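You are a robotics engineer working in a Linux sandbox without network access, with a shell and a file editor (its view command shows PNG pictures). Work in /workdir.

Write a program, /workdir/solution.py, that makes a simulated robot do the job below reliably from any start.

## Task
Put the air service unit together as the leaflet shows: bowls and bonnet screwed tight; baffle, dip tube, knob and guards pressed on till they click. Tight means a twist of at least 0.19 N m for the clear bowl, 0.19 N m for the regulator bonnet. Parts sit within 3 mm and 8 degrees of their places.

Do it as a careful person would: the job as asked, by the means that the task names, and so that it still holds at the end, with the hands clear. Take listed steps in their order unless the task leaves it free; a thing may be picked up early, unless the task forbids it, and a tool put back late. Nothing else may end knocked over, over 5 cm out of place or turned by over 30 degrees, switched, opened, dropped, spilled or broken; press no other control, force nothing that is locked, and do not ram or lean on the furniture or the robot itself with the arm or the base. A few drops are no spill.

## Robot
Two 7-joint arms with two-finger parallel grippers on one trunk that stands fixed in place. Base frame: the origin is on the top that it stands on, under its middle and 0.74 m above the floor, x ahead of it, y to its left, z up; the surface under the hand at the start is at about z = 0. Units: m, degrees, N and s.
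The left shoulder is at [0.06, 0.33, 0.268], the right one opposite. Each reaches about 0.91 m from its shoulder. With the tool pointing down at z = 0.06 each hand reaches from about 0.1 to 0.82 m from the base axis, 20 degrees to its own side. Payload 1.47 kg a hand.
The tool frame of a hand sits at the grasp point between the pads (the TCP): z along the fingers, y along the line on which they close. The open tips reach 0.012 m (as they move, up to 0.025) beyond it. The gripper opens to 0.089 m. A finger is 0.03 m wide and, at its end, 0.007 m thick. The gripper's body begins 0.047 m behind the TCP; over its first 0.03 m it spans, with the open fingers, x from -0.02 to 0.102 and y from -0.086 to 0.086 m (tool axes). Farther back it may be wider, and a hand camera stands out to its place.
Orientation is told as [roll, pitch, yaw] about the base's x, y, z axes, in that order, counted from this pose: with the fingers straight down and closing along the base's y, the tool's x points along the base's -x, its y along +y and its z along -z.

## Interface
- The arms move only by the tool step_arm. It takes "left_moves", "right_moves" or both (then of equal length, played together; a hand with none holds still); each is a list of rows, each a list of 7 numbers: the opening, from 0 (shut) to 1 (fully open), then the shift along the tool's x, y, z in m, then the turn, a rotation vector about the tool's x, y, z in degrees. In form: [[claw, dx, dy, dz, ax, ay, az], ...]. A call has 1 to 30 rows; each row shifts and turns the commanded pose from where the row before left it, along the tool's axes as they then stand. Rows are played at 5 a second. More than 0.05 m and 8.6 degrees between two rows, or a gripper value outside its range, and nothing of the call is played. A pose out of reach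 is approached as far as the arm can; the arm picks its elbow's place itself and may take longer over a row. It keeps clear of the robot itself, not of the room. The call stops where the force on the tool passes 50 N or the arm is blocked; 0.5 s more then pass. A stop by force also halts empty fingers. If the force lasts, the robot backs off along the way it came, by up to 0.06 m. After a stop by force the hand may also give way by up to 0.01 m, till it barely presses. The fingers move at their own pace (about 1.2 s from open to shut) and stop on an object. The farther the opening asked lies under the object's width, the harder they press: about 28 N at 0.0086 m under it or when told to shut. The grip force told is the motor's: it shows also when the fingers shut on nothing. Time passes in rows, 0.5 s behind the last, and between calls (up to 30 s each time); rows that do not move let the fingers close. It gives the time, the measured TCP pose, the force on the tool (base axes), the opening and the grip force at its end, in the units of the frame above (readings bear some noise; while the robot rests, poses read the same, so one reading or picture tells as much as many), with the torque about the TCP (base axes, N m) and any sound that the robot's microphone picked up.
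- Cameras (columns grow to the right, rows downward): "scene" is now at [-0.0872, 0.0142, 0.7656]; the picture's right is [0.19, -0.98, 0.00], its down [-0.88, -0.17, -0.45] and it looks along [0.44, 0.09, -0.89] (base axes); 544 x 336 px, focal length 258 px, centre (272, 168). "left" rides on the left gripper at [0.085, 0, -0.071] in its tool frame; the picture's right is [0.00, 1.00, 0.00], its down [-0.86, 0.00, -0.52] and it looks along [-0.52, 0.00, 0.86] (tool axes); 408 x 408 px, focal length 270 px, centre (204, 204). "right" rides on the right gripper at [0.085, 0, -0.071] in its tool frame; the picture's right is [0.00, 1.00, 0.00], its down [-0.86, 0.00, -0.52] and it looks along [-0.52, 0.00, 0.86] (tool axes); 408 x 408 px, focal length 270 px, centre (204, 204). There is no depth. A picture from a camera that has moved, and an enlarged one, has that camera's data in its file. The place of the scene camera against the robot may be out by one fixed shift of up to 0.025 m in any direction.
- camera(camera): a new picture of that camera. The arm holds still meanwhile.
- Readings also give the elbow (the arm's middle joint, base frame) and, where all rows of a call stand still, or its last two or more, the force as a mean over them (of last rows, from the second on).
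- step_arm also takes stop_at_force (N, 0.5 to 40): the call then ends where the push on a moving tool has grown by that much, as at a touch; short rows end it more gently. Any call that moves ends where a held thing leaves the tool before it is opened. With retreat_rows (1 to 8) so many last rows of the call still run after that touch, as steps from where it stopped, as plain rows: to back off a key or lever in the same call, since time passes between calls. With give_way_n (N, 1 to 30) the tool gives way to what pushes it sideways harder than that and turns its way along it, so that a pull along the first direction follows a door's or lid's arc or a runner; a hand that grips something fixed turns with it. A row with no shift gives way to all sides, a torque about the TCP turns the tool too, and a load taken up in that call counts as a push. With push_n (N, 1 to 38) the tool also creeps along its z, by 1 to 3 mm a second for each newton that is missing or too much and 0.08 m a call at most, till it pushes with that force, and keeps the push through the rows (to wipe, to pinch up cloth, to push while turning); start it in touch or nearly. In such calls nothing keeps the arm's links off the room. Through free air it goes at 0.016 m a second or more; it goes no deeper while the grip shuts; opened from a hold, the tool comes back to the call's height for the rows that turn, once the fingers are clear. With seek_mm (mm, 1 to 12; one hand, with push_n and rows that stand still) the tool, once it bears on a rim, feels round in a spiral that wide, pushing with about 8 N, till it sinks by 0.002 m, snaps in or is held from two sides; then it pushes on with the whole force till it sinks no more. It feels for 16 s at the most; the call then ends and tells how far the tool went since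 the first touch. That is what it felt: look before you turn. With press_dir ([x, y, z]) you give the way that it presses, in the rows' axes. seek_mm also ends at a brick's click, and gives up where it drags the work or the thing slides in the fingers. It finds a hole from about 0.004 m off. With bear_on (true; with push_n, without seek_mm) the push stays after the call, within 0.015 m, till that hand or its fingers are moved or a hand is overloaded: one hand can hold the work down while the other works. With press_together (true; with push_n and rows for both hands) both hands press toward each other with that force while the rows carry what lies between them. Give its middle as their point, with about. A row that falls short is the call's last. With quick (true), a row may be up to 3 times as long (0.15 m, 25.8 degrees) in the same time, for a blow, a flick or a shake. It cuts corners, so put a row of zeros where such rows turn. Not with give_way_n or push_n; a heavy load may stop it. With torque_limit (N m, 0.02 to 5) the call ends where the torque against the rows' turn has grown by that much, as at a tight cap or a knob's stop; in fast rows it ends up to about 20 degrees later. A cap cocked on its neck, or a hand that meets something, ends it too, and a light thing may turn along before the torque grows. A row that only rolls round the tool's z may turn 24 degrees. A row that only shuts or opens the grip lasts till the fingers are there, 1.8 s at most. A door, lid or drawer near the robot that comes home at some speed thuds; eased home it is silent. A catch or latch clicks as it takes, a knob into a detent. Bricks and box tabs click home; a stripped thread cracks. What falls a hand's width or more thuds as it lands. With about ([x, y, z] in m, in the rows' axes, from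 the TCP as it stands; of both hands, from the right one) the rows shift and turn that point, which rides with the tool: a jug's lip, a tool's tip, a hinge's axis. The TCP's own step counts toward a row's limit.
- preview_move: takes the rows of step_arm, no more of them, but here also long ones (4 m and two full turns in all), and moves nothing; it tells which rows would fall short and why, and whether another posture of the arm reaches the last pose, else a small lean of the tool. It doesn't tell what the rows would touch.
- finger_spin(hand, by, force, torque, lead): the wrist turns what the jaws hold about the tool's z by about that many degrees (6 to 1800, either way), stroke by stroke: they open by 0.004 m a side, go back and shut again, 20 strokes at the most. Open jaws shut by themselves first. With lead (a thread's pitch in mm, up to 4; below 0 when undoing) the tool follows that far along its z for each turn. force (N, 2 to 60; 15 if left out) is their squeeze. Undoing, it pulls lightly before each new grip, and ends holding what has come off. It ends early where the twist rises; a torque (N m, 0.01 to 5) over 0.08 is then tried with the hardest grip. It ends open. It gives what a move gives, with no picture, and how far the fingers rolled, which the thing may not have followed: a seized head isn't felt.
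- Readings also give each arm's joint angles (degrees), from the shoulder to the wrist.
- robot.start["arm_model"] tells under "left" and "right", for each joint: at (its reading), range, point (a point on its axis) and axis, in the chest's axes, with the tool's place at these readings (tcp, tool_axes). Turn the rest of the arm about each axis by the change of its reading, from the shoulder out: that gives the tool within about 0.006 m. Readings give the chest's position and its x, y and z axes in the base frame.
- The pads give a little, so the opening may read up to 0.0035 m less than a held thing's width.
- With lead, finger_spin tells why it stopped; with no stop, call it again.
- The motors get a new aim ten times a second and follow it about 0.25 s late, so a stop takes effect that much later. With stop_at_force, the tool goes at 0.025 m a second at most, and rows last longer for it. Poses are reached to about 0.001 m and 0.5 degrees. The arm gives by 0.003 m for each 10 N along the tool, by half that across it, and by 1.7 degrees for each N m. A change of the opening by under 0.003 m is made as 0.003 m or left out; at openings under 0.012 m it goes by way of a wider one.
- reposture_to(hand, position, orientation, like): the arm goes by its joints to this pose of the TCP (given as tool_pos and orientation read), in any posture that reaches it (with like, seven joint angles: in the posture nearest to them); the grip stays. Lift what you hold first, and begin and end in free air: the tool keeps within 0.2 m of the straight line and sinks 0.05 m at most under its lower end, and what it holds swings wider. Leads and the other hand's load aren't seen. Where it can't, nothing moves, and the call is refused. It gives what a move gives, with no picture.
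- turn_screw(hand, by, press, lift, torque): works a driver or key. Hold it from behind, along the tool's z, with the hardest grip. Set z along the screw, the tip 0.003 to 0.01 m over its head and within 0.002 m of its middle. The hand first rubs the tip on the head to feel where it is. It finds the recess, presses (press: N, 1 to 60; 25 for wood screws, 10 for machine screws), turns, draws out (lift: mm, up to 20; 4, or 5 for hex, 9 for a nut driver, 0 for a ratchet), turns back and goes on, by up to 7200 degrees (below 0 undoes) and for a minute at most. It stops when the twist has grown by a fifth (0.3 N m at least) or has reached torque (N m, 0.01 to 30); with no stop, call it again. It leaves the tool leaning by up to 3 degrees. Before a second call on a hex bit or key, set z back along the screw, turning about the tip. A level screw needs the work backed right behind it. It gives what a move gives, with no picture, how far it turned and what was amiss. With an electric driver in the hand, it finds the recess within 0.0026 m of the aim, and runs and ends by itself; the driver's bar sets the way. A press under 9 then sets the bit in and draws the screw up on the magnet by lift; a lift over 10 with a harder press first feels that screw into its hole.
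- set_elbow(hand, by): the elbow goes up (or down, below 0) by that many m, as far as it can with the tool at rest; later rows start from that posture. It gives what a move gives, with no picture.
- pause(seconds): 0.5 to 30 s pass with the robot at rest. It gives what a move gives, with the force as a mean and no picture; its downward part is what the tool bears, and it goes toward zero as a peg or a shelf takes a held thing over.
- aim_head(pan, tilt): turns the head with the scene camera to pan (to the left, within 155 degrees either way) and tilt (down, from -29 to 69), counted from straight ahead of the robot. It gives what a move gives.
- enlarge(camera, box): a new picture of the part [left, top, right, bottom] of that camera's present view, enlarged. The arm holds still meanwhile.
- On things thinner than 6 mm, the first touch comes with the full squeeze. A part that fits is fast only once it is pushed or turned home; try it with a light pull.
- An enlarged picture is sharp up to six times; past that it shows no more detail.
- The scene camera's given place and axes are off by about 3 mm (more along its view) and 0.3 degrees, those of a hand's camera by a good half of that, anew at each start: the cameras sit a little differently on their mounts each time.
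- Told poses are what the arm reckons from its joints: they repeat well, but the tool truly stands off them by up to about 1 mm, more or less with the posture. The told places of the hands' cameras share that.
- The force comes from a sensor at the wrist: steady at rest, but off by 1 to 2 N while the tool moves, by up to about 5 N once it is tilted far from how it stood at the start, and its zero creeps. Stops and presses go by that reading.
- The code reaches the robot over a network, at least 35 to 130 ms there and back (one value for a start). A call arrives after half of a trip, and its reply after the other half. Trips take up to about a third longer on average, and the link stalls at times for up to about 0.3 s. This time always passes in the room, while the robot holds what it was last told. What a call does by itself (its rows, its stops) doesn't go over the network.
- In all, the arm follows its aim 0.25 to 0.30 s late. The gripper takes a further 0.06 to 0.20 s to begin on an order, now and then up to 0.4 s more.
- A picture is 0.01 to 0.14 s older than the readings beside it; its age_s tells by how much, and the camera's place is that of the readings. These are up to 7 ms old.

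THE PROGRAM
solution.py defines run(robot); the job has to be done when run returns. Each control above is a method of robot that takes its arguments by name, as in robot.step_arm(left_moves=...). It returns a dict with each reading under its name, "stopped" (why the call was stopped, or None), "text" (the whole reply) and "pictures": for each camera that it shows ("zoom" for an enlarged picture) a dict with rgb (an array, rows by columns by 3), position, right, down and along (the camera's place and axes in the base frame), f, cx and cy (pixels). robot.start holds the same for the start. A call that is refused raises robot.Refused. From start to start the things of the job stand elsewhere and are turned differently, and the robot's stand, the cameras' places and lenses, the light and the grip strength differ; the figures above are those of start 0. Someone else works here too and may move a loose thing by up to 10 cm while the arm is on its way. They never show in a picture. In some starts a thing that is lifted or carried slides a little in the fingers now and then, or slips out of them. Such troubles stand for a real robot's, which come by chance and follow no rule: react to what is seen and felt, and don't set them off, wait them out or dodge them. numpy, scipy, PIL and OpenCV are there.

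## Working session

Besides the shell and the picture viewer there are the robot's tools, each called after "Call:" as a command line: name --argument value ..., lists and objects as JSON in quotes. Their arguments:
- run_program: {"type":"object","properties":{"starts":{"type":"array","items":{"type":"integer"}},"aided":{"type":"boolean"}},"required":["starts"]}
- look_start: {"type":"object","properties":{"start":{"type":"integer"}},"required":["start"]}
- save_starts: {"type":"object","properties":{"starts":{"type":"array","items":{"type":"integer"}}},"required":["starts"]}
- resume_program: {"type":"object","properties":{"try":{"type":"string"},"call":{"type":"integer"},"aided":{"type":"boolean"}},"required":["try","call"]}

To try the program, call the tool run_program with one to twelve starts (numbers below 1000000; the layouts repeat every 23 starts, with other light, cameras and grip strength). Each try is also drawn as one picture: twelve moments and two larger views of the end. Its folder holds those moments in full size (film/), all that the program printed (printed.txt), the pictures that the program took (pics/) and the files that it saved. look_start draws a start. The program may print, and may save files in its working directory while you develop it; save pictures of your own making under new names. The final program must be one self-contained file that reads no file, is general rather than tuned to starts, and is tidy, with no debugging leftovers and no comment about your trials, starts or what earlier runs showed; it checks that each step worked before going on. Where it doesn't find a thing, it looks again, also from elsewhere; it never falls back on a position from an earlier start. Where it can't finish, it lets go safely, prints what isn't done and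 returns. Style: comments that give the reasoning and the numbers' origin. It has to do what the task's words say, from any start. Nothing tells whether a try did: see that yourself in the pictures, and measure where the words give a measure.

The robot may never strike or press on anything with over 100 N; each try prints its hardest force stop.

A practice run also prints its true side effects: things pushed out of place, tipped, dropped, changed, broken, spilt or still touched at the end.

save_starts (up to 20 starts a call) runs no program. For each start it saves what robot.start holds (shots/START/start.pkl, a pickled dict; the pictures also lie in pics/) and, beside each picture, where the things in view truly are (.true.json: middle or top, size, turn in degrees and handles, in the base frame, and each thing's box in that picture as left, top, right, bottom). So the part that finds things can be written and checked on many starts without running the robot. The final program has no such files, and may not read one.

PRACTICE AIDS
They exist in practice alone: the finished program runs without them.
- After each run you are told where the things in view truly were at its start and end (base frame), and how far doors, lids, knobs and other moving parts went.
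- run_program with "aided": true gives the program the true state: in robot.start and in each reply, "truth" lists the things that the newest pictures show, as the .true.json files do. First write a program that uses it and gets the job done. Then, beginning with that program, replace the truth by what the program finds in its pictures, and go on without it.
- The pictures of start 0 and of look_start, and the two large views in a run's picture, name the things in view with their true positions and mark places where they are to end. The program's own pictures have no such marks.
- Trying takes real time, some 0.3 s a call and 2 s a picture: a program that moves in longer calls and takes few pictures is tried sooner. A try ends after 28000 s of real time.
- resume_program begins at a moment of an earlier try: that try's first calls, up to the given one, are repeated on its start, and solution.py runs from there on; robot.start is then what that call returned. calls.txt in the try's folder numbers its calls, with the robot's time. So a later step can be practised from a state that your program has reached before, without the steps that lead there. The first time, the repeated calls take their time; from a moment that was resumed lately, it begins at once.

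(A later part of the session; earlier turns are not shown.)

```bash
cd /workdir && cat src/70_plan.py src/80_handling.py src/90_job.py
```

```text
# ---------------------------------------------------------------- planning grips

MARGIN = 0.014   # the fingers come down this much wider than what they are to take
LEANS = range(-45, 76, 15)   # of the hand; with its camera low it can lean less
YAWS = range(0, 360, 15)


def slanted(degrees):
    """In the tool's axes, the direction that leans that far from the wrist toward the camera."""
    return np.array([math.sin(math.radians(degrees)), 0, -math.cos(math.radians(degrees))])


@dataclass
class Grip:
    """A part's foot and axis in the tool's axes, the width between the pads, and how sure it is."""
    base: np.ndarray
    axis: np.ndarray
    gap: float
    cost: float = 0.0

    def tool_at(self, base, axes):
        return base - axes @ self.base


def upright_grip(kind):
    gap = 2 * kind.shape.widest(kind.hold, kind.shape.height)
    return Grip((tip_reach(gap) + kind.hold) * Z, -Z, gap)


@cache
def pad_places(kind, slant):
    """Grips with the part's axis at this slant, surest first. The pads have to bear on a good
    length of the widest thing between them, also when they land 1.5 mm off."""
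    shape, axis, error = kind.shape, slanted(slant), 1.5 * MM
    levels = np.arange(0.5 * MM, shape.height, MM)
    radii, across = shape.radius_at(levels), np.linspace(-1, 1, 9)
    spine = levels[:, None] * axis
    section = (spine[:, None] + (radii[:, None] * across)[..., None] * slanted(slant + 90)).reshape(-1, 3)
    thickness = (radii[:, None] * np.sqrt(1 - across ** 2)).ravel()
    low, high = spine.min(0) - 0.012, spine.max(0) + 0.03
    grips = []
    for x in np.arange(low[0], high[0] - 0.016, 2 * MM):
        for z in np.arange(low[2], high[2], MM):
            half = thickness[(np.abs(section[:, 0] - x) < 0.015 + error) & (section[:, 2] < z + error)].max(initial=0)
            borne = ((radii > half - 0.3 * MM) & (np.abs(spine[:, 0] - x) < 0.015 - error)
                     & (spine[:, 2] < z - error) & (spine[:, 2] > z - 0.03))
            if borne.sum() >= 5:
                centre = spine[borne].mean(0)
                cost = (6 / borne.sum() + abs(centre[0] - x) * 20 + norm(centre - shape.bulk * axis) * 10
                        + max(0, 0.010 - (z - centre[2])) * 40)
                grips.append(Grip(np.array([-x, 0, tip_reach(2 * half) - z]), axis, round(2 * half, 4), cost))
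    return sorted(grips, key=lambda grip: grip.cost)


@cache
def lowest(gap, lean):
    """How far under the TCP the gripper reaches; all but the fingers are to keep 8 mm more."""
    balls = gripper_balls(gap)
    return -(balls[:, :3] @ slanted(lean) - balls[:, 3] - np.where(balls[:, 2] < -0.04, 0.008, 0)).min()


@cache
def find_grips(kind, slant, leans):
    """The surest grips at this slant, at least 15 mm apart, that keep off the table at each of the
    hand's leans, and from which the open hand can rise without touching the part."""
    found = []
    for grip in pad_places(kind, slant):
        heights = [kind.shape.lift(turn(Y, slant - lean) @ Z) - grip.base @ slanted(lean) for lean in leans]
        if (all(height - lowest(grip.gap, lean) > MM for height, lean in zip(heights, leans))
                and all(abs((grip.base - other.base) @ grip.axis) > 0.015 for other in found)):
            balls = gripper_balls(min(grip.gap + MARGIN, FULL_GAP))
            way = np.array([balls[:, :3] + rise * slanted(lean) for lean in leans for rise in np.linspace(0, HOVER, 10)])
            if (distance_to(kind.shape.solids(grip.base, grip.axis), way) - balls[:, 3]).min() > 0.004:
                found.append(grip)
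    return [grip for grip in found if grip.cost < found[0].cost + 0.7]


@dataclass
class Pick:
    """One way to take a part. If `lean_down` is not None, it is to be put down again at that lean."""
    cost: float
    hand: Hand
    grip: Grip
    lean: float
    axes: np.ndarray
    posture: np.ndarray
    end: tuple
    lean_down: float = None


class Planner:
    """Finds how to get a part into the upright grip. One that lies, or that can't be reached from
    straight above, is first taken with a leaning hand and stood on a free spot."""

    def __init__(self, room, hands):
        self.room, self.hands = room, hands

    def picks(self, part, base, axis, grip, lean, hands):
        """The best way for each hand to take the part in this pose, with this grip and lean."""
        if abs(axis[2]) > 0.99:
            yaws = YAWS
        else:
            toward_camera = (leaning(lean, 0) @ grip.axis)[0] > 0
            yaws = [math.degrees(math.atan2(axis[1], axis[0])) + (0 if toward_camera else 180)]
        axes = np.array([leaning(lean, yaw) for yaw in yaws])
        balls, found = gripper_balls(min(grip.gap + MARGIN, FULL_GAP)), []
        for hand in hands:
            ways = hand.approaches(grip.tool_at(base, axes), axes, balls, self.room.solids(part))
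            found += [Pick(cost + grip.cost, hand, grip, lean, axes[k], posture, (base, axis)) for cost, k, posture in ways[:1]]
        return found

    def changes(self, part, base, axis, tilts, hands):
        """Ways to take the part from this pose such that it can be put down at one of the tilts."""
        kind, found = part.kind, []
        ends = [(base, axis)]
        if kind.reversible and abs(axis[2]) < 0.99:
            ends.append((base + kind.shape.height * axis, -axis))
        for base, axis in ends:
            now = round(angle(axis, Z))
            for lean in LEANS:
                for slant in {lean + now, lean - now}:
                    for lean_down in {(slant + sign * tilt + 180) % 360 - 180 for tilt in tilts for sign in (1, -1)}:
                        for grip in find_grips(kind, slant, (lean, lean_down)) if -50 < lean_down < 80 else []:
                            for pick in self.picks(part, base, axis, grip, lean, hands):
                                pick.cost += (lean ** 2 + lean_down ** 2) / 6000
                                pick.lean_down = lean_down
                                found.append(pick)
        return sorted(found, key=lambda pick: pick.cost)

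    def free_spots(self, part, near, count=14):
        """Spots on the mat with room round them, near a point and spread out."""
        (front, right), (back, left) = self.room.mat
        spots = self.room.place(np.mgrid[front + 0.2:back - 0.1:0.02, right + 0.1:left - 0.1:0.02, 0:1].reshape(3, -1).T)
        columns = spots[:, None] + np.array([0.005, 0.05, 0.1])[:, None] * Z
        feet = [Rod(flat(hand.chain.points[0]), hand.chain.points[1], 0.1) for hand in self.hands]
        space = distance_to(self.room.solids(part) + self.hands[0].robot_solids() + feet, columns, 0.11).min(1)
        cost = np.linalg.norm(spots - flat(near), axis=1) * 3 + (0.11 - space) * 25 + 99 * (space < part.shape.radius + 0.02)
        chosen = []
        for k in np.argsort(cost):
            if len(chosen) < count and cost[k] < 99 and all(norm(spots[k] - spots[other]) > 0.07 for other in chosen):
                chosen.append(k)
        return spots[chosen], cost[chosen]

    def put_down(self, part, hand, grip, lean, near):
        """Where to put the part down at this lean so that it can be taken further from there:
        the tool's position and axes, and the posture above."""
        spots, costs = self.free_spots(part, near)
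        axes = np.array([leaning(lean, yaw) for yaw in YAWS[::2]] * len(spots))
        spots, costs = (np.repeat(values, len(YAWS[::2]), 0) for values in (spots, costs))
        directions = axes @ grip.axis
        bases = spots + part.shape.lift(directions[0]) * Z - directions * [1, 1, 0] * part.shape.height / 2
        positions = bases - axes @ grip.base
        held = part.shape.surface(grip.base, grip.axis, 10).reshape(-1, 3)
        balls = np.vstack([gripper_balls(min(grip.gap + MARGIN, FULL_GAP)), np.hstack([held, np.full((len(held), 1), 0.012)])])
        ways = sorted(hand.approaches(positions, axes, balls, self.room.solids(part)), key=lambda way: way[0] + costs[way[1]])
        tried = []
        for _, k, posture in ways:
            if k not in tried and len(tried) < 8:
                tried.append(k)
                if self.onward(part, bases[k], directions[k]):
                    return positions[k], axes[k], posture
        return None

    def onward(self, part, base, axis):
        """The picks that bring a part in this pose nearer to the upright grip."""
        now = angle(axis, Z)
        if now < 20:
            return sorted(self.picks(part, base, Z, upright_grip(part.kind), 0, self.hands), key=lambda pick: pick.cost)
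        tilts = [0] if now < 160 else [tilt for tilt in part.kind.rests if 0 < tilt < 180]
        return self.changes(part, base, axis, tilts, self.hands)

    def plan(self, part):
        onward = self.onward(part, part.base, part.axis)
        for last_resort in (False, True):
            # Where no such pick is free, the part is just carried to a better spot.
            picks = self.changes(part, part.base, part.axis, [round(angle(part.axis, Z))], self.hands) if last_resort else onward
            for pick in picks[:6]:
                if pick.lean_down is None or self.put_down(part, pick.hand, pick.grip, pick.lean_down, part.middle()):
                    return pick
        raise Trouble(f"no way to take the {part.kind.name}")


# ---------------------------------------------------------------- handling parts

SQUEEZE = 0.009   # an opening this far under a part's width gives the full grip
TOUCH = 4.0       # N; above what the force reading is off by while the tool moves


class Handler(Bench):
    """Finds parts, takes them and puts them down."""

    def __init__(self, robot):
        super().__init__(robot)
        self.planner = None

    def set_up(self, kinds):
        self.find_unit()
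        self.room.parts = [Part(kind) for kind in kinds]
        self.planner = Planner(self.room, self.hands)
        for hand in sorted(self.hands, key=lambda hand: hand.chain.mirror * self.room.origin[1]):
            self.calibrate(hand)
        for hand in self.hands:
            self.park(hand)

    # -- finding

    def missing(self):
        return [part for part in self.room.parts if part.base is None]

    def look_down_on(self, spot, yaw):
        for hand in sorted(self.hands, key=lambda hand: norm(hand.chain.points[0] - spot)):
            offs = np.array([0, 30, -30, 60, -60, 90, -90] * 2)
            axes = np.array([leaning(lean, yaw + off) for lean, off in zip([25] * 7 + [0] * 7, offs)])
            positions = spot - axes @ (hand.camera[0] + 0.4 * hand.camera[1][:, 2])
            try:
                self.park(hand.other)
                hand.go(positions, axes, costs=np.abs(offs) / 90 + np.repeat([0, 0.3], 7))
                return look_round(hand)
            except Trouble:
                continue

    def survey(self, near=None):
        """Look over the mat, from more and more places, till every part is accounted for."""
        if near is not None and self.missing():
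            self.look_down_on(flat(near), 0)
        for hand in self.hands:
            if self.missing():
                self.park(hand)
                look_round(hand)
        spots = [(0.1, -0.38), (0.1, 0.38), (0.1, 0), (-0.15, 0), (-0.2, -0.2), (-0.2, 0.2), (-0.2, -0.47), (-0.2, 0.47)]
        for yaw in (0, 90, -90):
            for x, y in spots:
                if self.missing():
                    self.look_down_on(self.room.place([x, y, 0]), yaw)
        if self.missing():
            raise Trouble("not to be found: " + ", ".join(part.kind.name for part in self.missing()))

    def measure(self, hand, part):
        """Refine a resting part's pose with an enlarged picture."""
        picture = hand.look(part.middle() + (0.012 + 0.55 * part.shape.diagonal) * circle(part.middle() - hand.view().eye, 8))
        yaws = (0,) if abs(part.axis[2]) > 0.99 else (-4, 0, 4)
        base, axis = search_shape(picture, part.shape, part.base, part.axis, 0.006, yaws)
        base, axis, share = fit_shape([picture], part.shape, base, axis, on_table(axis), hand.fingers(), widths=(8, 6, 4, 3, 2))
        log("measure", part.kind.name, (base - part.base) * 1000, angle(axis, part.axis), share, base * 1000)
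        if share < 0.3:
            part.base = None
            raise Trouble(f"the {part.kind.name} is not as it seemed")
        part.base, part.axis = base, axis

    # -- taking and putting down

    def take(self, part, pick):
        hand, grip = pick.hand, pick.grip
        self.park(hand.other)
        hand.open(grip.gap + MARGIN)
        part.base, part.axis = pick.end
        axes = pick.axes
        hand.travel(pick.posture, (grip.tool_at(part.base, axes) + HOVER * Z, axes))
        places = [other.base for other in self.room.parts]
        look_round(hand)
        if any(other.base is not place for other, place in zip(self.room.parts, places)):
            raise Trouble("things have moved")
        for rise in (0.035, 0):
            self.measure(hand, part)
            if abs(part.axis[2]) < 0.99:
                axes = swing(flat(axes @ grip.axis), flat(part.axis)) @ axes
            if not hand.move(grip.tool_at(part.base, axes) + rise * Z, axes, step=0.005, stop_at_force=TOUCH):
                part.base = None
                raise Trouble(f"the fingers met something on the way to the {part.kind.name}")
        hand.open(grip.gap - SQUEEZE)
        log("gripped", part.kind.name, hand.gap * 1000, grip.gap * 1000, hand.reading("grip_force"), (hand.pose[0] - hand.aim[0]) * 1000, hand.reading("force"))
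        if not -0.004 < hand.gap - grip.gap < 0.002:
            part.base = None
            raise Trouble(f"the fingers did not close on the {part.kind.name} as they should")
        position, axes = hand.pose
        part.grip = Grip((part.base - position) @ axes * [1, 0, 1], grip.axis, grip.gap)
        hand.part, part.hand = part, hand
        hand.move(hand.aim[0] + HOVER * Z, step=0.015)
        self.check_grip(hand)

    def check_grip(self, hand):
        """See how the part sits in the fingers now."""
        part, (position, axes) = hand.part, hand.pose
        if hand.gap < part.grip.gap - 0.0045:
            hand.part = part.hand = part.base = None
            raise Trouble(f"the {part.kind.name} slipped out of the fingers")
        base, axis = position + axes @ part.grip.base, axes @ part.grip.axis
        middle = base + axis * part.shape.height / 2
        picture = hand.look(middle + (0.008 + 0.55 * part.shape.diagonal) * circle(middle - hand.view().eye, 8))
        position, axes = hand.pose
        base, axis = position + axes @ part.grip.base, axes @ part.grip.axis
        freedoms = shifts([axes[:, 1]], 0.0005) + shifts(axes.T[::2], 0.002) + turns([axes[:, 1]], 3)
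        base, axis, share = fit_shape([picture], part.shape, base, axis, freedoms, hand.fingers(), widths=(10, 7, 5, 3, 2))
        log("in hand", part.kind.name, ((base - position) @ axes - part.grip.base) * 1000, angle(axis @ axes, part.grip.axis), share, hand.gap * 1000)
        keep(picture, part.shape, position + axes @ part.grip.base, axes @ part.grip.axis, base, axis, hand.fingers())

    def let_go(self, hand):
        """Open the fingers round the held part and rise from it."""
        part, (position, axes) = hand.part, hand.pose
        part.base, part.axis = position + axes @ part.grip.base, axes @ part.grip.axis
        hand.open(part.grip.gap + MARGIN)
        hand.part = part.hand = None
        hand.move(hand.aim[0] + HOVER * Z, step=0.015)

    def put_down(self, hand, lean):
        part = hand.part
        way = self.planner.put_down(part, hand, part.grip, lean, hand.pose[0])
        if way is None:
            raise Trouble(f"there is no spot for the {part.kind.name}")
        position, axes, posture = way
        hand.travel(posture, (position + HOVER * Z, axes))
        self.check_grip(hand)
        hand.move(position + 0.015 * Z, step=0.005, stop_at_force=TOUCH)
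        hand.move(position - 0.004 * Z, step=0.002, stop_at_force=TOUCH)
        log("put down", part.kind.name, (hand.pose[0] - position) * 1000, hand.reading("force"))
        self.let_go(hand)
        tilt = min(part.kind.rests, key=lambda rest: abs(rest - angle(part.axis, Z)))
        part.axis = Z if tilt == 0 else swing(Z, flat(part.axis)) @ Z * math.sin(math.radians(tilt)) + Z * math.cos(math.radians(tilt))
        part.base = flat(part.base) + part.shape.lift(part.axis) * Z

    def fetch(self, part):
        """Get the part to hang upright from a hand; returns the hand."""
        for _ in range(4):
            self.survey()
            pick = self.planner.plan(part)
            log("plan", part.kind.name, pick.hand.side, pick.cost, pick.lean, pick.lean_down, pick.grip.base * 1000, pick.grip.gap * 1000, pick.posture)
            self.take(part, pick)
            if pick.lean_down is None:
                return pick.hand
            self.put_down(pick.hand, pick.lean_down)
        raise Trouble(f"the {part.kind.name} won't stand up")


# ---------------------------------------------------------------- the job

@dataclass
class Step:
    kind: Kind
    station: str
    seat: float      # height of the part's foot when it is home, in mm
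    how: str = "set"


STEPS = [Step(RING, "filter", 66), Step(ELEMENT, "filter", 76), Step(BAFFLE, "filter", 110, "press"),
         Step(DIP_TUBE, "oiler", 66, "press"),
         Step(POPPET_SPRING, "regulator", 58), Step(POPPET, "regulator", 72), Step(DIAPHRAGM, "regulator", 82),
         Step(MAIN_SPRING, "regulator", 87), Step(BUTTON, "regulator", 120), Step(BONNET, "regulator", 72, "screw"),
         Step(KNOB, "regulator", 138, "press"),
         Step(BOWL, "filter", 56, "screw"), Step(BOWL, "oiler", 56, "screw"),
         Step(GUARD, "filter", 56, "press"), Step(GUARD, "oiler", 56, "press")]


class Fitter(Handler):
    def top_of(self, station):
        """The height of the highest thing on a station."""
        centre = self.room.station(station)
        return max([STATION_SHAPES[station].height] + [part.base[2] + part.shape.height for part in self.room.parts
                                                       if part.fitted and norm(flat(part.base - centre)) < 0.02])

    def bring_over(self, hand, step):
        """Carry the held part to just over its station; returns the tool's position with the part home."""
        part = hand.part
        seat = hand.stations[step.station] + step.seat * MM * Z
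        rise = self.top_of(step.station) - seat[2] + 0.03
        axes = np.array([leaning(0, yaw) for yaw in YAWS])
        positions = part.grip.tool_at(seat, axes)
        beside = [solid for solid in self.room.solids() if norm(flat(solid.centre - seat)) > 0.02 and solid.reach < 0.1 or solid.reach > 0.2]
        ways = hand.approaches(positions, axes, gripper_balls(part.grip.gap + 0.008), beside, rise)
        if not ways:
            raise Trouble(f"the {hand.side} hand can't reach the {step.station}")
        _, k, posture = ways[0]
        hand.travel(posture, (positions[k] + rise * Z, axes[k]))
        self.check_grip(hand)
        return positions[k]

    def do(self, step):
        part = next(part for part in self.room.parts if part.kind is step.kind and not part.fitted)
        hand = self.fetch(part)
        home = self.bring_over(hand, step)
        bottom = home[2] if step.kind is not POPPET_SPRING else home[2] + 0.018
        hand.move(flat(home) + (hand.aim[0][2] - 0.02) * Z, step=0.005, stop_at_force=TOUCH)
        hand.move(flat(home) + (bottom - 0.004) * Z, step=0.002, stop_at_force=TOUCH)
        log("lowered", part.kind.name, (hand.pose[0] - home) * 1000, hand.reading("force"), hand.reading("moment"))
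        if step.how == "press":
            hand.move(flat(home) + (bottom - 0.015) * Z, step=0.001, stop_at_force=28)
            log("pressed", part.kind.name, (hand.pose[0] - home) * 1000, hand.reading("force"), hand.reading("moment"))
            self.check_grip(hand)
        if step.how == "screw":
            raise Trouble("stop")
        self.let_go(hand)
        part.base, part.axis, part.fitted = self.room.station(step.station) + step.seat * MM * Z, Z, True
        hand.look(part.middle() + 0.05 * circle(Z, 8))
        truth(part)
```

```bash
cd /workdir && cat dev/log.py dev/e7.py dev/e8.py dev/t_plan.py dev/util.py dev/mont.py dev/e6.py; ls runs
```

```text
import pickle, time
def _fmt(a):
    if isinstance(a, (np.ndarray, list, tuple)):
        try: return str(np.round(np.array(a, float), 4 if np.abs(np.array(a, float)).max() < 1.01 else 2).tolist())
        except Exception: return str(a)
    if isinstance(a, (float, np.floating)): return '%.4f' % a
    return str(a)
_CALLS = [0]
def log(*a):
    print('#%d' % _CALLS[0], ' '.join(_fmt(x) for x in a), flush=True)
_call = Link.call
def _counted(self, control, **k):
    _CALLS[0] += 1
    try: r = _call(self, control, **k)
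    except Trouble as t:
        log('REFUSED', t, k); raise
    ex = [l for l in r['text'].split('\n') if not l.startswith(('left_', 'right_', 'chest', 'head', 'clock', 'left joints allow', 'right joints allow')) and 'cx and cy' not in l]
    if control not in ('camera', 'enlarge') and (ex or r['stopped']):
        s = k.get('hand') or ('left' if 'left_moves' in k else 'right')
        log('   ~', control, r['clock'], r[s + '_tool_pos'], 'F', r[s + '_force'], 'gap', r[s + '_finger_gap'], (r['stopped'] or '').replace('the force on the tool changed by as much as was asked','FORCE').replace('the commanded pose now','cmd')[:130], [e[:260] for e in ex if e != r['stopped']])
    return r
Link.call = _counted
_LINK = [None]
_init = Link.__init__
def _init2(self, robot):
    _init(self, robot); _LINK[0] = self
Link.__init__ = _init2
def truth(part):
    tr = _LINK[0].reply.get('truth')
    if tr:
        for t in (tr['things'] if isinstance(tr, dict) else tr):
            if np.linalg.norm(np.array(t['centre'][:2]) - part.base[:2]) < 0.03: log('   TRUE', t['name'], np.array(t['centre']) * 1000, np.array(t['foot_top_z']) * 1000, t['tilt'])
def keep(picture, shape, base0, axis0, base, axis, screens):
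    from PIL import Image
    im = picture.rgb.copy()
    for b, a, c in ((base0, axis0, (255, 255, 0)), (base, axis, (255, 0, 255))):
        pts, _ = shape.outline(b, a, picture.eye, 5 * picture.grain(b)); pts = pts[picture.visible(pts, screens)]
        for u, v in picture.pixels(pts): im[int(v) - 1:int(v) + 1, int(u) - 1:int(u) + 1] = c
    Image.fromarray(im).save('k%03d.png' % _CALLS[0])
    pickle.dump(dict(told=dict(position=picture.eye, right=picture.axes[:, 0], down=picture.axes[:, 1], along=picture.axes[:, 2], f=picture.f, cx=picture.middle[0], cy=picture.middle[1], rgb=picture.rgb),
        profile=np.stack([shape.r, shape.h], 1)[1:-1] * 1000, base=base0, axis=axis0, boxes=[s.__dict__ for s in screens]), open('k%03d.pkl' % _CALLS[0], 'wb'))
def save_state(f):
    if not hasattr(f, 'room') or f.room is None: return
    pickle.dump(dict(origin=f.room.origin, axes=f.room.axes, hands=[dict(fix=h.fix, stations=h.stations, parked=h.parked, aim=h.aim, opening=h.opening, camera=h.camera, lens=(h.lens.f, h.lens.middle, h.lens.size), chain=h.chain.__dict__) for h in f.hands],
        parts=[dict(kind=p.kind.name, base=p.base, axis=p.axis, fitted=p.fitted, hand=p.hand and p.hand.side, grip=p.grip and p.grip.__dict__) for p in f.room.parts]), open('state%03d.pkl' % _CALLS[0], 'wb'))
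def load_state(robot, path, start):
    first = pickle.load(open('/workdir/shots/%d/start.pkl' % start, 'rb')); s = pickle.load(open('/workdir/runs/' + path + '.pkl', 'rb'))
    now = robot.start
    class R: start = first
    f = Fitter(R); f.link.robot = robot; f.link.reply = {**first, **now}
    _CALLS[0] = int(path[-3:])
    f.room = Room(s['origin'], s['axes']); f.planner = Planner(f.room, f.hands)
    for h, d in zip(f.hands, s['hands']):
        h.room, h.fix, h.stations, h.parked, h.aim, h.opening = f.room, d['fix'], d['stations'], d['parked'], d['aim'], d['opening']
    K = {k.name: k for k in globals().values() if isinstance(k, Kind)}
    for d in s['parts']:
        p = Part(K[d['kind']]); p.base, p.axis, p.fitted = d['base'], d['axis'], d['fitted']
        if d['hand']: p.hand = f.hands[d['hand'] == 'right']; p.hand.part = p; p.grip = Grip(**d['grip'])
        f.room.parts.append(p)
    return f
def show(r):
    log('TEXT', [l for l in r['text'].split('\n') if not l.startswith(('left_', 'right_', 'chest', 'head', 'left joints allow', 'right joints allow'))], [k for k in r if not k.startswith(('left_', 'right_'))])
def run(robot):
    f=Fitter(robot)
    f.set_up([s.kind for s in STEPS])
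    try:
        for s in STEPS:
            save_state(f)
            f.do(s)
    except Trouble as t:
        log('TROUBLE',t)
    save_state(f)
def run(robot):
    f=load_state(robot,'012_start1/state103',1)
    step=STEPS[2]
    part=[p for p in f.room.parts if p.kind is step.kind][0]
    hand=f.fetch(part); home=f.bring_over(hand,step)
    hand.move(home+0.012*Z,step=0.004,stop_at_force=TOUCH)
    still=[hand.opening/FULL_GAP,0,0,0,0,0,0]
    for n in (8,15,22,30,36):
        r=hand.play([still]*10,push_n=n); show(r); log(n,(hand.pose[0]-home)*1000,hand.reading('force'))
        part.base=hand.pose[0]; hand.look(); truth(part)
    hand.aim=hand.pose
    f.check_grip(hand); f.let_go(hand); part.fitted=True; hand.look(); truth(part)
    part=[p for p in f.room.parts if p.kind is DIP_TUBE][0]
    f.room.parts[2].base=f.room.station('filter')+0.11*Z
    pick=f.planner.plan(part); hand=pick.hand
    mv=hand.move
    def slow(pos,axes=None,**k):
        if hand.part is None: return mv(pos,axes,**k)
        for i in range(6):
            mv(hand.aim[0]+0.015*Z,step=0.005); f.check_grip(hand)
    hand.move=slow
    f.take(part,pick)
exec(open('/workdir/solution.py').read()); exec(open('/workdir/dev/util.py').read())
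order=[RING,ELEMENT,BAFFLE,DIP_TUBE,POPPET_SPRING,POPPET,DIAPHRAGM,MAIN_SPRING,BUTTON,BONNET,KNOB,BOWL,GUARD]
SEAT=dict(zip(order,[('filter',66),('filter',76),('filter',110),('oiler',66),('regulator',58),('regulator',72),('regulator',82),('regulator',87),('regulator',120),('regulator',72),('regulator',138),('filter',56),('filter',56)]))
for n in map(int,sys.argv[1:]):
    b=layout(n); P=Planner(b.room,b.hands); out=[]; t00=time.time()
    for part in sorted(b.room.parts,key=lambda p:order.index(p.kind)):
        s=''
        for k in range(4):
            try: pk=P.plan(part)
            except Trouble as t: s+='FAIL'; break
            s+='%s%.1f'%(pk.hand.side[0].upper(),pk.cost)
            if pk.lean_down is None: break
            s+='(%d>%d)'%(pk.lean,pk.lean_down)
            pos,ax,_=P.put_down(part,pk.hand,pk.grip,pk.lean_down,part.middle())
            part.base,part.axis=pos+ax@pk.grip.base,ax@pk.grip.axis
        if '(' in s or 'FAIL' in s or pk.cost>1.5: out.append(part.kind.name.replace(' ','')[:7]+':'+s)
        st,z=SEAT[part.kind]
        if part.kind in (BOWL,GUARD) and any(q.fitted and q.kind is part.kind for q in b.room.parts): st='oiler'
        part.base,part.axis,part.fitted=b.room.station(st)+z*MM*Z,Z,True
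    print(n,' '.join(out),'%.0fs'%(time.time()-t00),flush=True)
import pickle,json,glob,os,sys,time
from PIL import Image
def load(path):
    if os.path.exists(path+'.pkl'): return pickle.load(open(path+'.pkl','rb'))
    return dict(json.load(open(path+'.json')),rgb=np.array(Image.open(path+'.png').convert('RGB')))
def dots(pic,pts,col=(255,0,0),im=None):
    im=pic.rgb.copy() if im is None else im
    for u,v in pic.pixels(pts):
        if 0<=u<im.shape[1] and 0<=v<im.shape[0]: im[int(v),int(u)]=col
    return im
def grid(tiles,cols,path='/workdir/pics/a.png',scale=1):
    h=max(t.shape[0] for t in tiles);w=max(t.shape[1] for t in tiles)
    W=np.zeros((h*((len(tiles)+cols-1)//cols),w*cols,3),np.uint8)
    for k,t in enumerate(tiles): W[k//cols*h:k//cols*h+t.shape[0],k%cols*w:k%cols*w+t.shape[1]]=t
    if scale!=1: W=cv2.resize(W,None,fx=scale,fy=scale,interpolation=cv2.INTER_AREA)
    Image.fromarray(W).save(path)
def label(im,t):
    im=np.ascontiguousarray(im); cv2.putText(im,t,(3,14),0,0.5,(255,0,255)); return im
TRUE={'swirl ring':'swirl ring','filter element':'filter element','filter baffle':'baffle','dip tube':'dip tube','poppet spring':'poppet spring','brass poppet':'poppet','regulator diaphragm':'diaphragm','main spring':'main spring','spring button':'spring button','regulator bonnet':'bonnet','regulator knob':'knob','clear bowl':'bowl','bowl guard':'guard'}
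def offline(s,e=None):
    class R: start=dict(s['start'])
    b=Bench(R); b.room=Room(s['origin'],s['axes'])
    for h in b.hands: h.room=b.room
    return b
def restore(b,e):
    for h,q in zip(b.hands,e['postures']): b.link.reply[h.side+'_joint angles']=q
    h=b.hands[e['side']=='right']
    _,_,tcp,tool=h.chain.forward(h.posture)
    b.link.reply[h.side+'_tool_pos']=tcp[0]; b.link.reply[h.side+'_orientation']=Rotation.from_matrix(tool[0]@TOOL_DOWN).as_euler('xyz',degrees=True)
    return h
def all_kinds(): return [v for v in globals().values() if isinstance(v,Kind)]
def layout(n):
    st=pickle.load(open('/workdir/shots/%d/start.pkl'%n,'rb')); things={}
    for f in glob.glob('/workdir/shots/%d/pics/*.true.json'%n):
        for t in json.load(open(f))['things']: things[t['name'],tuple(t['centre'])]=t
    class R: start=dict(st)
    b=Bench(R); _,o,ax=guess_unit(Picture(st['pictures']['scene']))
    leaf=[t for t in things.values() if t['name']=='leaflet'][0]['centre']
    b.room=Room(np.array([leaf[0]-0.277,leaf[1]-0.0,0]),np.eye(3)); b.room.origin=np.array([0.349 if leaf[0]>0.6 else 0.299, round(o[1]/0.05+0.2)*0.05-0.01,0])
    K={k.name:k for k in all_kinds()}
    for t in things.values():
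        if t['name']=='leaflet': continue
        p=Part(K[TRUE[t['name']]]); tilt=min(p.kind.rests,key=lambda r:abs(r-t['tilt']))
        p.axis=turn(Z,t['yaw'])@turn(Y,tilt)@Z; p.base=flat(np.array(t['centre'])-p.axis*p.shape.height/2)+p.shape.lift(p.axis)*Z
        b.room.parts.append(p)
    for h in b.hands: h.room=b.room
    for h in b.hands:
        side=-h.chain.mirror; y=np.clip(b.room.origin[1]+side*0.36,-0.5,0.5)
        spots=[(x,y-side*i,0.40) for i in (0,0.05,0.1) for x in (0.36,0.44)]
        o=h.options(np.array(spots),[leaning(0,0)]*6,least=-1); o.sort(key=lambda q:q[0]+0.15*q[1])
        h.parked=o[0][2]; b.link.reply[h.side+'_joint angles']=h.parked
    return b
import sys
from PIL import Image, ImageDraw
out, cols, size = sys.argv[1], int(sys.argv[2]), int(sys.argv[3])
fs = sys.argv[4:]
ims=[Image.open(f).convert('RGB') for f in fs]
h=int(size*ims[0].height/ims[0].width)
W=Image.new('RGB',(cols*size,((len(ims)+cols-1)//cols)*h))
for k,im in enumerate(ims):
    s=min(size/im.width,h/im.height)
    im=im.resize((int(im.width*s),int(im.height*s)),Image.LANCZOS)
    ImageDraw.Draw(im).text((3,3),fs[k].split('/')[-1][:-4],fill=(255,0,255))
    W.paste(im,((k%cols)*size,(k//cols)*h))
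W.save(out)
def run(robot):
    t=time.time()
    b=Bench(robot); b.find_unit()
    L,R=b.hands
    first,second=(L,R) if b.room.origin[1]>0 else (R,L)
    b.calibrate(first); b.calibrate(second); b.park(second)
    out=[]
    def keep(h,p,tag):
        out.append(dict(side=h.side,tag=tag,told=dict(position=p.eye,right=p.axes[:,0],down=p.axes[:,1],along=p.axes[:,2],f=p.f,cx=p.middle[0],cy=p.middle[1],rgb=p.rgb),
            truth=b.link.reply.get('truth'),postures=[x.posture for x in b.hands],gap=h.gap))
    done=set()
    for h in b.hands:
        for lean in (0,30):
            if lean:
                h.go([h.pose[0]],[turn(Y,-lean)@frame(-Z,X)])
            p=h.look(); keep(h,p,'wide')
            tr=b.link.reply['truth']; tr=tr['things'] if isinstance(tr,dict) else tr
            for th in tr:
                c=np.array(th['centre']); key=(h.side,th['name'],round(c[0],2))
                if th['name']=='leaflet' or key in done or not p.inside(p.pixels(c),20): continue
                done.add(key)
                keep(h,h.look(c+(0.012+0.7*max(th['size']))*circle(Z,8)),th)
    pickle.dump(dict(start=dict(robot.start,pictures=robot.start['pictures']),origin=b.room.origin,axes=b.room.axes,pics=out),open('survey.pkl','wb'))
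    log('time',time.time()-t,b.link.reply['clock'])
002_start0
003_start0
004_start0
005_start0
006_start0
007_start0
008_start0
008_start14
009_start1
009_start10
009_start11
009_start16
009_start2
009_start3
009_start4
009_start5
009_start6
009_start7
009_start8
009_start9
010_start1
010_start11
010_start16
010_start2
010_start3
010_start7
011_start1
012_start1
013_start1
```

```bash
cd /workdir && ls pics runs/012_start1 runs/013_start1 | head -120; cat runs/012_start1/printed.txt | cut -c1-260 | tail -60
```

```text
pics:
a.png
b.png
m0.png
m1.png

runs/012_start1:
calls.txt
film
film.png
k075.pkl
k075.png
k078.pkl
k078.png
k096.pkl
k096.png
k098.pkl
k098.png
k114.pkl
k114.png
k116.pkl
k116.png
k120.pkl
k120.png
pics
printed.txt
solution.py
state048.pkl
state084.pkl
state103.pkl
state123.pkl
state133.pkl

runs/013_start1:
calls.txt
film
film.png
k114.pkl
k114.png
k116.pkl
k116.png
k128.pkl
k128.png
pics
printed.txt
solution.py
#1 unit 0.8511 [0.3545, -0.0801, -0.0094] [1.0, 0.0, 0.0] 0.9901
#24 calibrate right 14 [0.97, -0.12, -2.08] [-0.202, -0.131, -0.122] [348.78, -61.42, -0.18] [1.0, -0.0009, 0.0] 0.6419
#47 calibrate left 15 [0.7604, -0.8908, -0.705] [0.0935, -0.0915, 0.0308] [346.94, -60.17, -0.01] [1.0, -0.001, 0.0] 0.4994
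#50 identify [0.4692, 0.2169, 0.01] 0.0452 0.9830 guard [0.4424, 0.2051, 0.0256] [0.8942, 0.4477, 0.0] True
#51 identify [0.4435, 0.1262, 0.01] 0.0222 0.9395 swirl ring [0.443, 0.1253, 0.0] [0.0, 0.0, 1.0] True
#52 identify [0.416, 0.013, 0.01] 0.0650 0.9159 bowl [0.4048, -0.0244, 0.022] [0.2624, 0.9649, 0.0] True
#53 identify [0.3863, 0.335, 0.01] 0.0169 0.9727 baffle [0.384, 0.3366, 0.0] [0.0, 0.0, 1.0] True
#54 identify [0.2638, 0.0766, 0.01] 0.0202 0.9771 diaphragm [0.2595, 0.0735, 0.0] [0.0, 0.0, 1.0] True
#55 identify [0.2242, 0.1661, 0.01] 0.0545 0.9751 guard [0.2626, 0.1526, 0.0256] [-0.8469, 0.5318, 0.0] True
#56 identify [0.2219, -0.0766, 0.01] 0.0601 0.8564 bowl [0.2109, -0.0231, 0.022] [0.4411, -0.8975, 0.0] True
#57 identify [0.2233, 0.2431, 0.01] 0.0275 0.9688 filter element [0.2297, 0.2441, 0.0] [0.0, 0.0, 1.0] True
#59 identify [0.4894, -0.3408, 0.01] 0.0105 0.8372 poppet spring [0.491, -0.3412, -0.0] [0.0, 0.0, 1.0] True
#60 identify [0.4323, -0.2489, 0.01] 0.0272 0.9525 knob [0.4323, -0.2509, -0.0] [0.0, 0.0, 1.0] True
#61 identify [0.4298, -0.3419, 0.01] 0.0373 0.9190 dip tube [0.4425, -0.3187, 0.0111] [-0.4787, -0.8752, -0.0698] True
#62 identify [0.4243, -0.1264, 0.01] 0.0204 0.9433 spring button [0.4246, -0.1236, -0.0] [0.0, 0.0, 1.0] True
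#63 identify [0.3687, -0.4152, 0.01] 0.0120 0.8383 poppet [0.3688, -0.4153, 0.0] [0.0, 0.0, 1.0] True
#64 identify [0.164, -0.4781, 0.01] 0.0477 0.8763 bonnet [0.1971, -0.4787, 0.0275] [-0.9837, 0.0882, -0.1564] True
#65 identify [0.1031, -0.0068, 0.01] 0.0365 0.9137 main spring [0.1112, -0.0156, -0.0] [0.0, 0.0, 1.0] True
#65 plan swirl ring left 0.0912 0 None [0.0, 0.0, 27.12] 34.0000 [28.13, 2.65, 0.0, 133.72, -0.0, 43.62, -1.88]
#69 measure swirl ring [0.2713, 0.239, 0.0] 0.0000 0.6421 [443.25, 125.52, 0.0]
#71 measure swirl ring [-0.1158, 0.0161, 0.0] 0.0000 0.6324 [443.13, 125.54, 0.0]
#73 gripped swirl ring 33.7000 34.0000 23.3 [-0.1325, -0.4408, -0.5151] [0.5, 0.5, 0.4]
#75 in hand swirl ring [-1.34, 0.0, 1.08] 2.6154 0.2810 33.7000
#78 in hand swirl ring [-0.7246, -0.0, 0.6545] 1.7368 0.1705 33.7000
#81    ~ step_arm 72.0000 [0.3472, 0.0284, 0.0926] F [0.5, 0.5, 0.6] gap 0.0337 stopped in row 4 (left hand): the force on the tool changed by as much as was asked; the commanded pose now li []
#81 lowered swirl ring [0.2242, 0.1418, 0.0069] [0.5, 0.5, 0.6] [-0.02, 0.03, -0.02]
#84    TRUE swirl ring [347.0, 28.0, 71.0] [66.0, 76.0] 0
#84 plan filter element right 0.1503 0 None [0.0, 0.0, 37.55] 26.0000 [73.5, 30.2, 0.0, 92.63, -0.0, 57.17, -31.5]
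#90 measure filter element [2.47, -0.75, 0.0] 0.0000 0.9929 [232.21, 243.33, 0.0]
#92 measure filter element [-0.1282, 0.0912, 0.0] 0.0000 0.9965 [232.08, 243.43, 0.0]
#94 gripped filter element 26.0000 26.0000 23.2 [0.4192, 0.2748, -0.5544] [-0.3, -0.2, 0.1]
#96 in hand filter element [-0.06, -0.0, 1.08] 2.6866 0.8088 26.0000
#98 in hand filter element [0.27, 0.0, -1.76] 5.6140 0.2179 26.0000
#100    ~ step_arm 95.6000 [0.3485, 0.0275, 0.1548] F [-1.0, -0.4, 0.0] gap 0.0260 stopped in row 8 (right hand): the force on the tool changed by as much as was asked; the commanded pose now l []
#100 lowered filter element [-0.29, 0.29, 41.98] [-1.0, -0.4, 0.0] [0.01, 0.01, 0.01]
#103    TRUE swirl ring [347.0, 28.0, 71.0] [66.0, 76.0] 0
#103    TRUE filter element [348.0, 28.0, 93.0] [76.0, 110.0] 0
#103 plan baffle left 0.0974 0 None [0.0, 0.0, 30.7] 18.0000 [-1.15, -18.6, 0.0, 155.09, -0.01, 43.51, 43.85]
#108 measure baffle [0.1472, -0.1421, 0.0] 0.0000 0.9593 [384.19, 336.42, 0.0]
#110 measure baffle [-0.2148, -0.4627, 0.0] 0.0000 0.9577 [383.98, 335.95, 0.0]
#112 gripped baffle 18.0000 18.0000 20.3 [-0.5776, -0.0544, -0.7] [0.1, 0.8, 0.0]
#114 in hand baffle [0.0479, 0.0, 0.239] 0.7217 0.7876 18.0000
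#116 in hand baffle [-1.24, -0.0, 0.95] 2.4419 0.3243 18.0000
#118    ~ step_arm 118.5000 [0.3463, 0.0284, 0.1476] F [0.2, 1.0, 0.3] gap 0.0180 stopped in row 9 (left hand): the force on the tool changed by as much as was asked; the commanded pose now li []
#118 lowered baffle [-0.3, -0.18, 7.61] [0.2, 1.0, 0.3] [-0.11, 0.03, 0.0]
#119    ~ step_arm 122.2000 [0.3469, 0.0283, 0.1468] F [-0.3, 1.2, 0.7] gap 0.0180 stopped in row 15 (left hand): the force on the tool changed by as much as was asked; the commanded pose now l []
#119 pressed baffle [0.3, -0.28, 6.81] [-0.3, 1.2, 0.7] [-0.01, -0.01, 0.0]
#120 in hand baffle [0.2371, -0.0, -0.0286] 0.3513 0.4256 18.0000
#123    TRUE swirl ring [347.0, 28.0, 71.0] [66.0, 76.0] 0
#123    TRUE filter element [348.0, 28.0, 93.0] [76.0, 110.0] 0
#123    TRUE filter baffle [348.0, 28.0, 120.0] [112.0, 129.0] 0
#123 plan dip tube right 2.3819 -30 64 [-38.45, 0.0, 45.75] 14.0000 [-19.52, -12.75, 0.0, 153.07, 45.11, 44.16, 64.78]
#128 measure dip tube [-0.7769, -0.3057, 0.0] 0.1782 0.9805 [441.74, -318.97, 11.08]
#130 measure dip tube [0.1789, 0.5129, 0.0] 0.0115 0.9726 [441.92, -318.45, 11.08]
#132 gripped dip tube 14.1000 14.0000 23.4 [0.49, 0.11, 1.12] [-0.3, -0.3, -0.1]
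#133    ~ step_arm 141.0000 [0.4158, -0.3679, 0.1149] F [-0.4, -0.5, -0.2] gap 0.0040 stopped in row 6 (right hand): the held thing left the tool; the commanded pose is now the measured one []
#133 TROUBLE the dip tube slipped out of the fingers
```

View /workdir/start0/pics/000_scene.png

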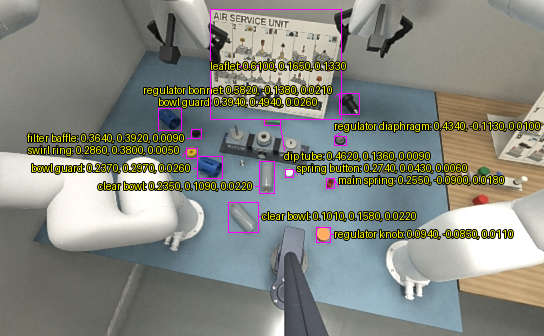

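```bash
cd /workdir && ls runs/002_start0/pics runs/003_start0/pics | head -60; cat runs/013_start1/printed.txt | cut -c1-260 | tail -30; cat runs/013_start1/calls.txt | tail -20
```

```text
runs/002_start0/pics:
000_left.json
000_left.png
000_right.json
000_right.png
000_scene.json
000_scene.png
002_scene.json
002_scene.png
003_zoom.json
003_zoom.png
004_zoom.json
004_zoom.png
005_zoom.json
005_zoom.png
006_zoom.json
006_zoom.png
007_zoom.json
007_zoom.png
008_zoom.json
008_zoom.png
009_zoom.json
009_zoom.png
010_zoom.json
010_zoom.png
011_zoom.json
011_zoom.png
012_zoom.json
012_zoom.png

runs/003_start0/pics:
000_left.json
000_left.png
000_right.json
000_right.png
000_scene.json
000_scene.png
003_scene.json
003_scene.png
004_zoom.json
004_zoom.png
005_zoom.json
005_zoom.png
006_zoom.json
006_zoom.png
007_zoom.json
007_zoom.png
008_zoom.json
008_zoom.png
009_zoom.json
009_zoom.png
#122 22 [0.27, -0.82, -1.49] [-8.2, 7.1, 22.0]
#123    TRUE swirl ring [347.0, 28.0, 71.0] [66.0, 76.0] 0
#123    TRUE filter element [348.0, 28.0, 93.0] [76.0, 110.0] 0
#123    TRUE filter baffle [348.0, 28.0, 119.0] [110.0, 127.0] 0
#124 TEXT ['clock: 128.9'] ['stopped', 'text', 'clock', "left joints allow a turn about the tool's z of", 'chest position', 'chest axes', 'head pan, tilt', 'truth', 'pictures']
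#124 30 [0.27, -0.82, -1.59] [-11.1, 9.9, 29.3]
#125    TRUE swirl ring [347.0, 28.0, 71.0] [66.0, 76.0] 0
#125    TRUE filter element [348.0, 28.0, 93.0] [76.0, 110.0] 0
#125    TRUE filter baffle [348.0, 28.0, 119.0] [110.0, 127.0] 0
#126 TEXT ['clock: 131.5'] ['stopped', 'text', 'clock', "left joints allow a turn about the tool's z of", 'chest position', 'chest axes', 'head pan, tilt', 'truth', 'pictures']
#126 36 [0.37, -0.82, -1.59] [-13.2, 12.6, 35.6]
#127    TRUE swirl ring [347.0, 28.0, 71.0] [66.0, 76.0] 0
#127    TRUE filter element [348.0, 28.0, 93.0] [76.0, 110.0] 0
#127    TRUE filter baffle [348.0, 28.0, 119.0] [110.0, 127.0] 0
#128 in hand baffle [-1.65, -0.29, 1.13] 3.5026 0.6577 18.0000
#131    TRUE swirl ring [347.0, 28.0, 71.0] [66.0, 76.0] 0
#131    TRUE filter element [348.0, 28.0, 93.0] [76.0, 110.0] 0
#131    TRUE filter baffle [348.0, 28.0, 119.0] [110.0, 127.0] 0
#135 not in place guard [0.4424, 0.2051, 0.0256]
Traceback (most recent call last):
  File "solution.py", line 1687, in run
    f.take(part,pick)
    ~~~~~~^^^^^^^^^^^
  File "solution.py", line 1470, in take
    raise Trouble("things have moved")
<run_path>.Trouble: things have moved
116 115.5 s enlarge
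117 118.3 s step_arm
118 120.9 s step_arm
119 121.0 s camera
120 123.6 s step_arm
121 123.6 s camera
122 126.2 s step_arm
123 126.3 s camera
124 128.9 s step_arm
125 128.9 s camera
126 131.5 s step_arm
127 131.6 s camera
128 131.7 s enlarge
129 133.4 s step_arm
130 135.1 s step_arm
131 135.2 s camera
132 138.7 s reposture_to
133 139.7 s step_arm
134 142.1 s reposture_to
135 142.1 s camera
```

```bash
cd /workdir && python3 dev/mont.py pics/m0.png 4 400 runs/002_start0/pics/0{03,04,05,06,07,08,09,10,11,12}_zoom.png && python3 dev/mont.py pics/m1.png 4 400 runs/003_start0/pics/0{04,05,06,07,08,09}_zoom.png; ls runs/004_start0/pics runs/005_start0/pics | grep png | tr '\n' ' '
```

```text
000_left.png 000_right.png 000_scene.png 005_left.png 008_left.png 009_zoom.png 013_left.png 014_zoom.png 017_left.png 018_zoom.png 022_left.png 023_zoom.png 026_left.png 027_zoom.png 031_left.png 032_zoom.png 035_left.png 036_zoom.png 040_left.png 041_zoom.png 044_left.png 045_zoom.png 048_left.png 049_zoom.png 051_left.png 052_zoom.png 057_right.png 058_zoom.png 063_right.png 064_zoom.png 068_right.png 069_zoom.png 074_right.png 075_zoom.png 079_right.png 080_zoom.png 000_left.png 000_right.png 000_scene.png 054_right.png 055_right.png 056_zoom.png 059_right.png 061_right.png 062_zoom.png 064_right.png 065_zoom.png 067_right.png 068_zoom.png 071_right.png 072_zoom.png 084_right.png 099_right.png 101_left.png 102_zoom.png 103_zoom.png 104_zoom.png 105_zoom.png 106_zoom.png 107_zoom.png 108_zoom.png 109_zoom.png 110_zoom.png 111_zoom.png 112_zoom.png 113_zoom.png 114_zoom.png 115_zoom.png 116_zoom.png 119_left.png 120_left.png 121_zoom.png 122_left.png 123_zoom.png 124_left.png 125_zoom.png 128_left.png 129_left.png 130_zoom.png 131_left.png 132_zoom.png 133_left.png 134_zoom.png 137_left.png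 138_left.png 139_zoom.png 140_left.png 141_zoom.png 142_left.png 143_zoom.png 144_left.png 145_left.png 146_zoom.png 147_left.png 148_zoom.png 149_left.png 150_zoom.png 
```

View /workdir/pics/m0.png

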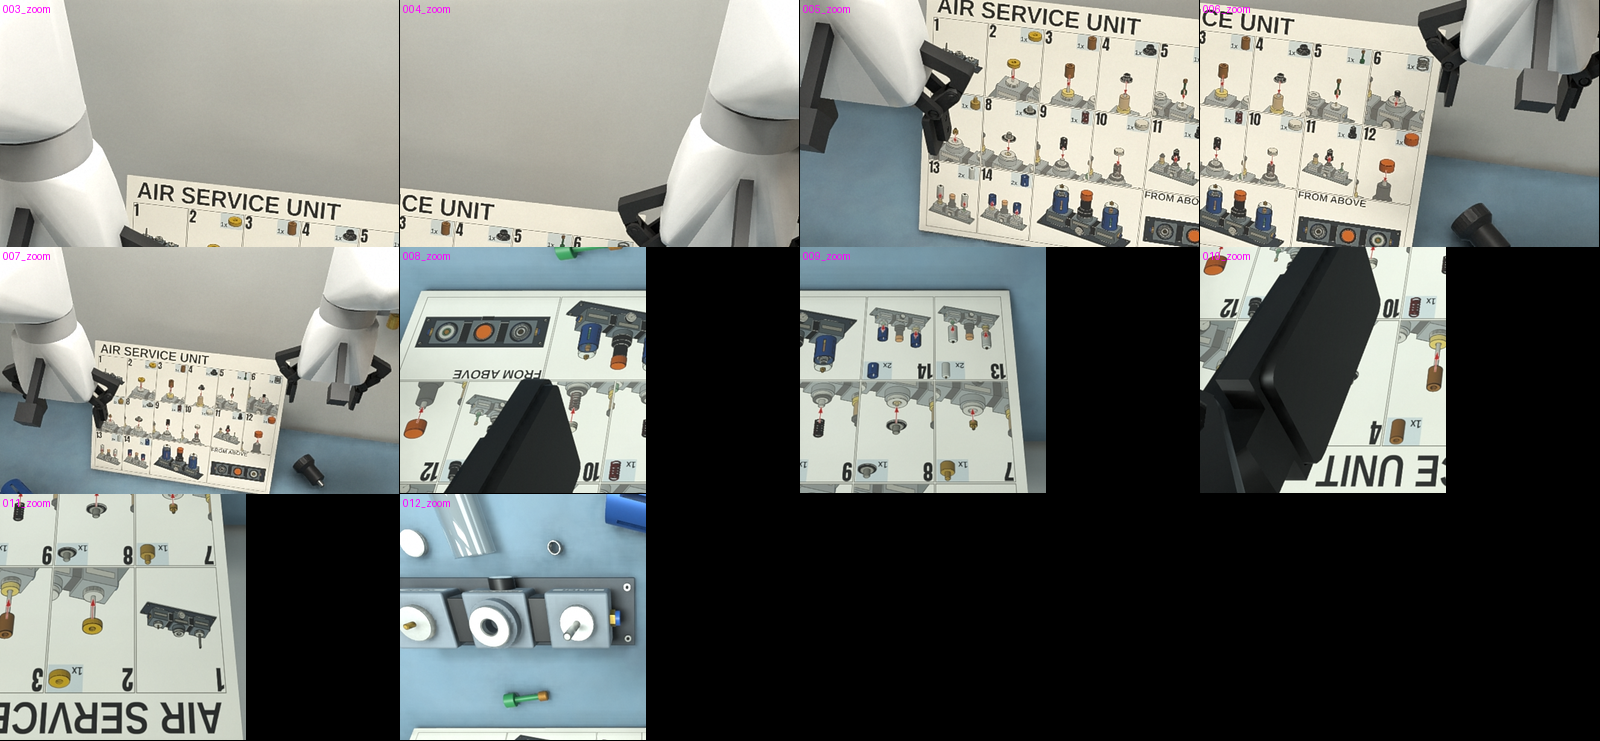

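```bash
cd /workdir && python3 dev/mont.py pics/m0.png 5 330 runs/005_start0/pics/1{02,03,04,05,06,07,08,09,10,11,12,13,14,15,16}_zoom.png
```

```text
(no output)
```

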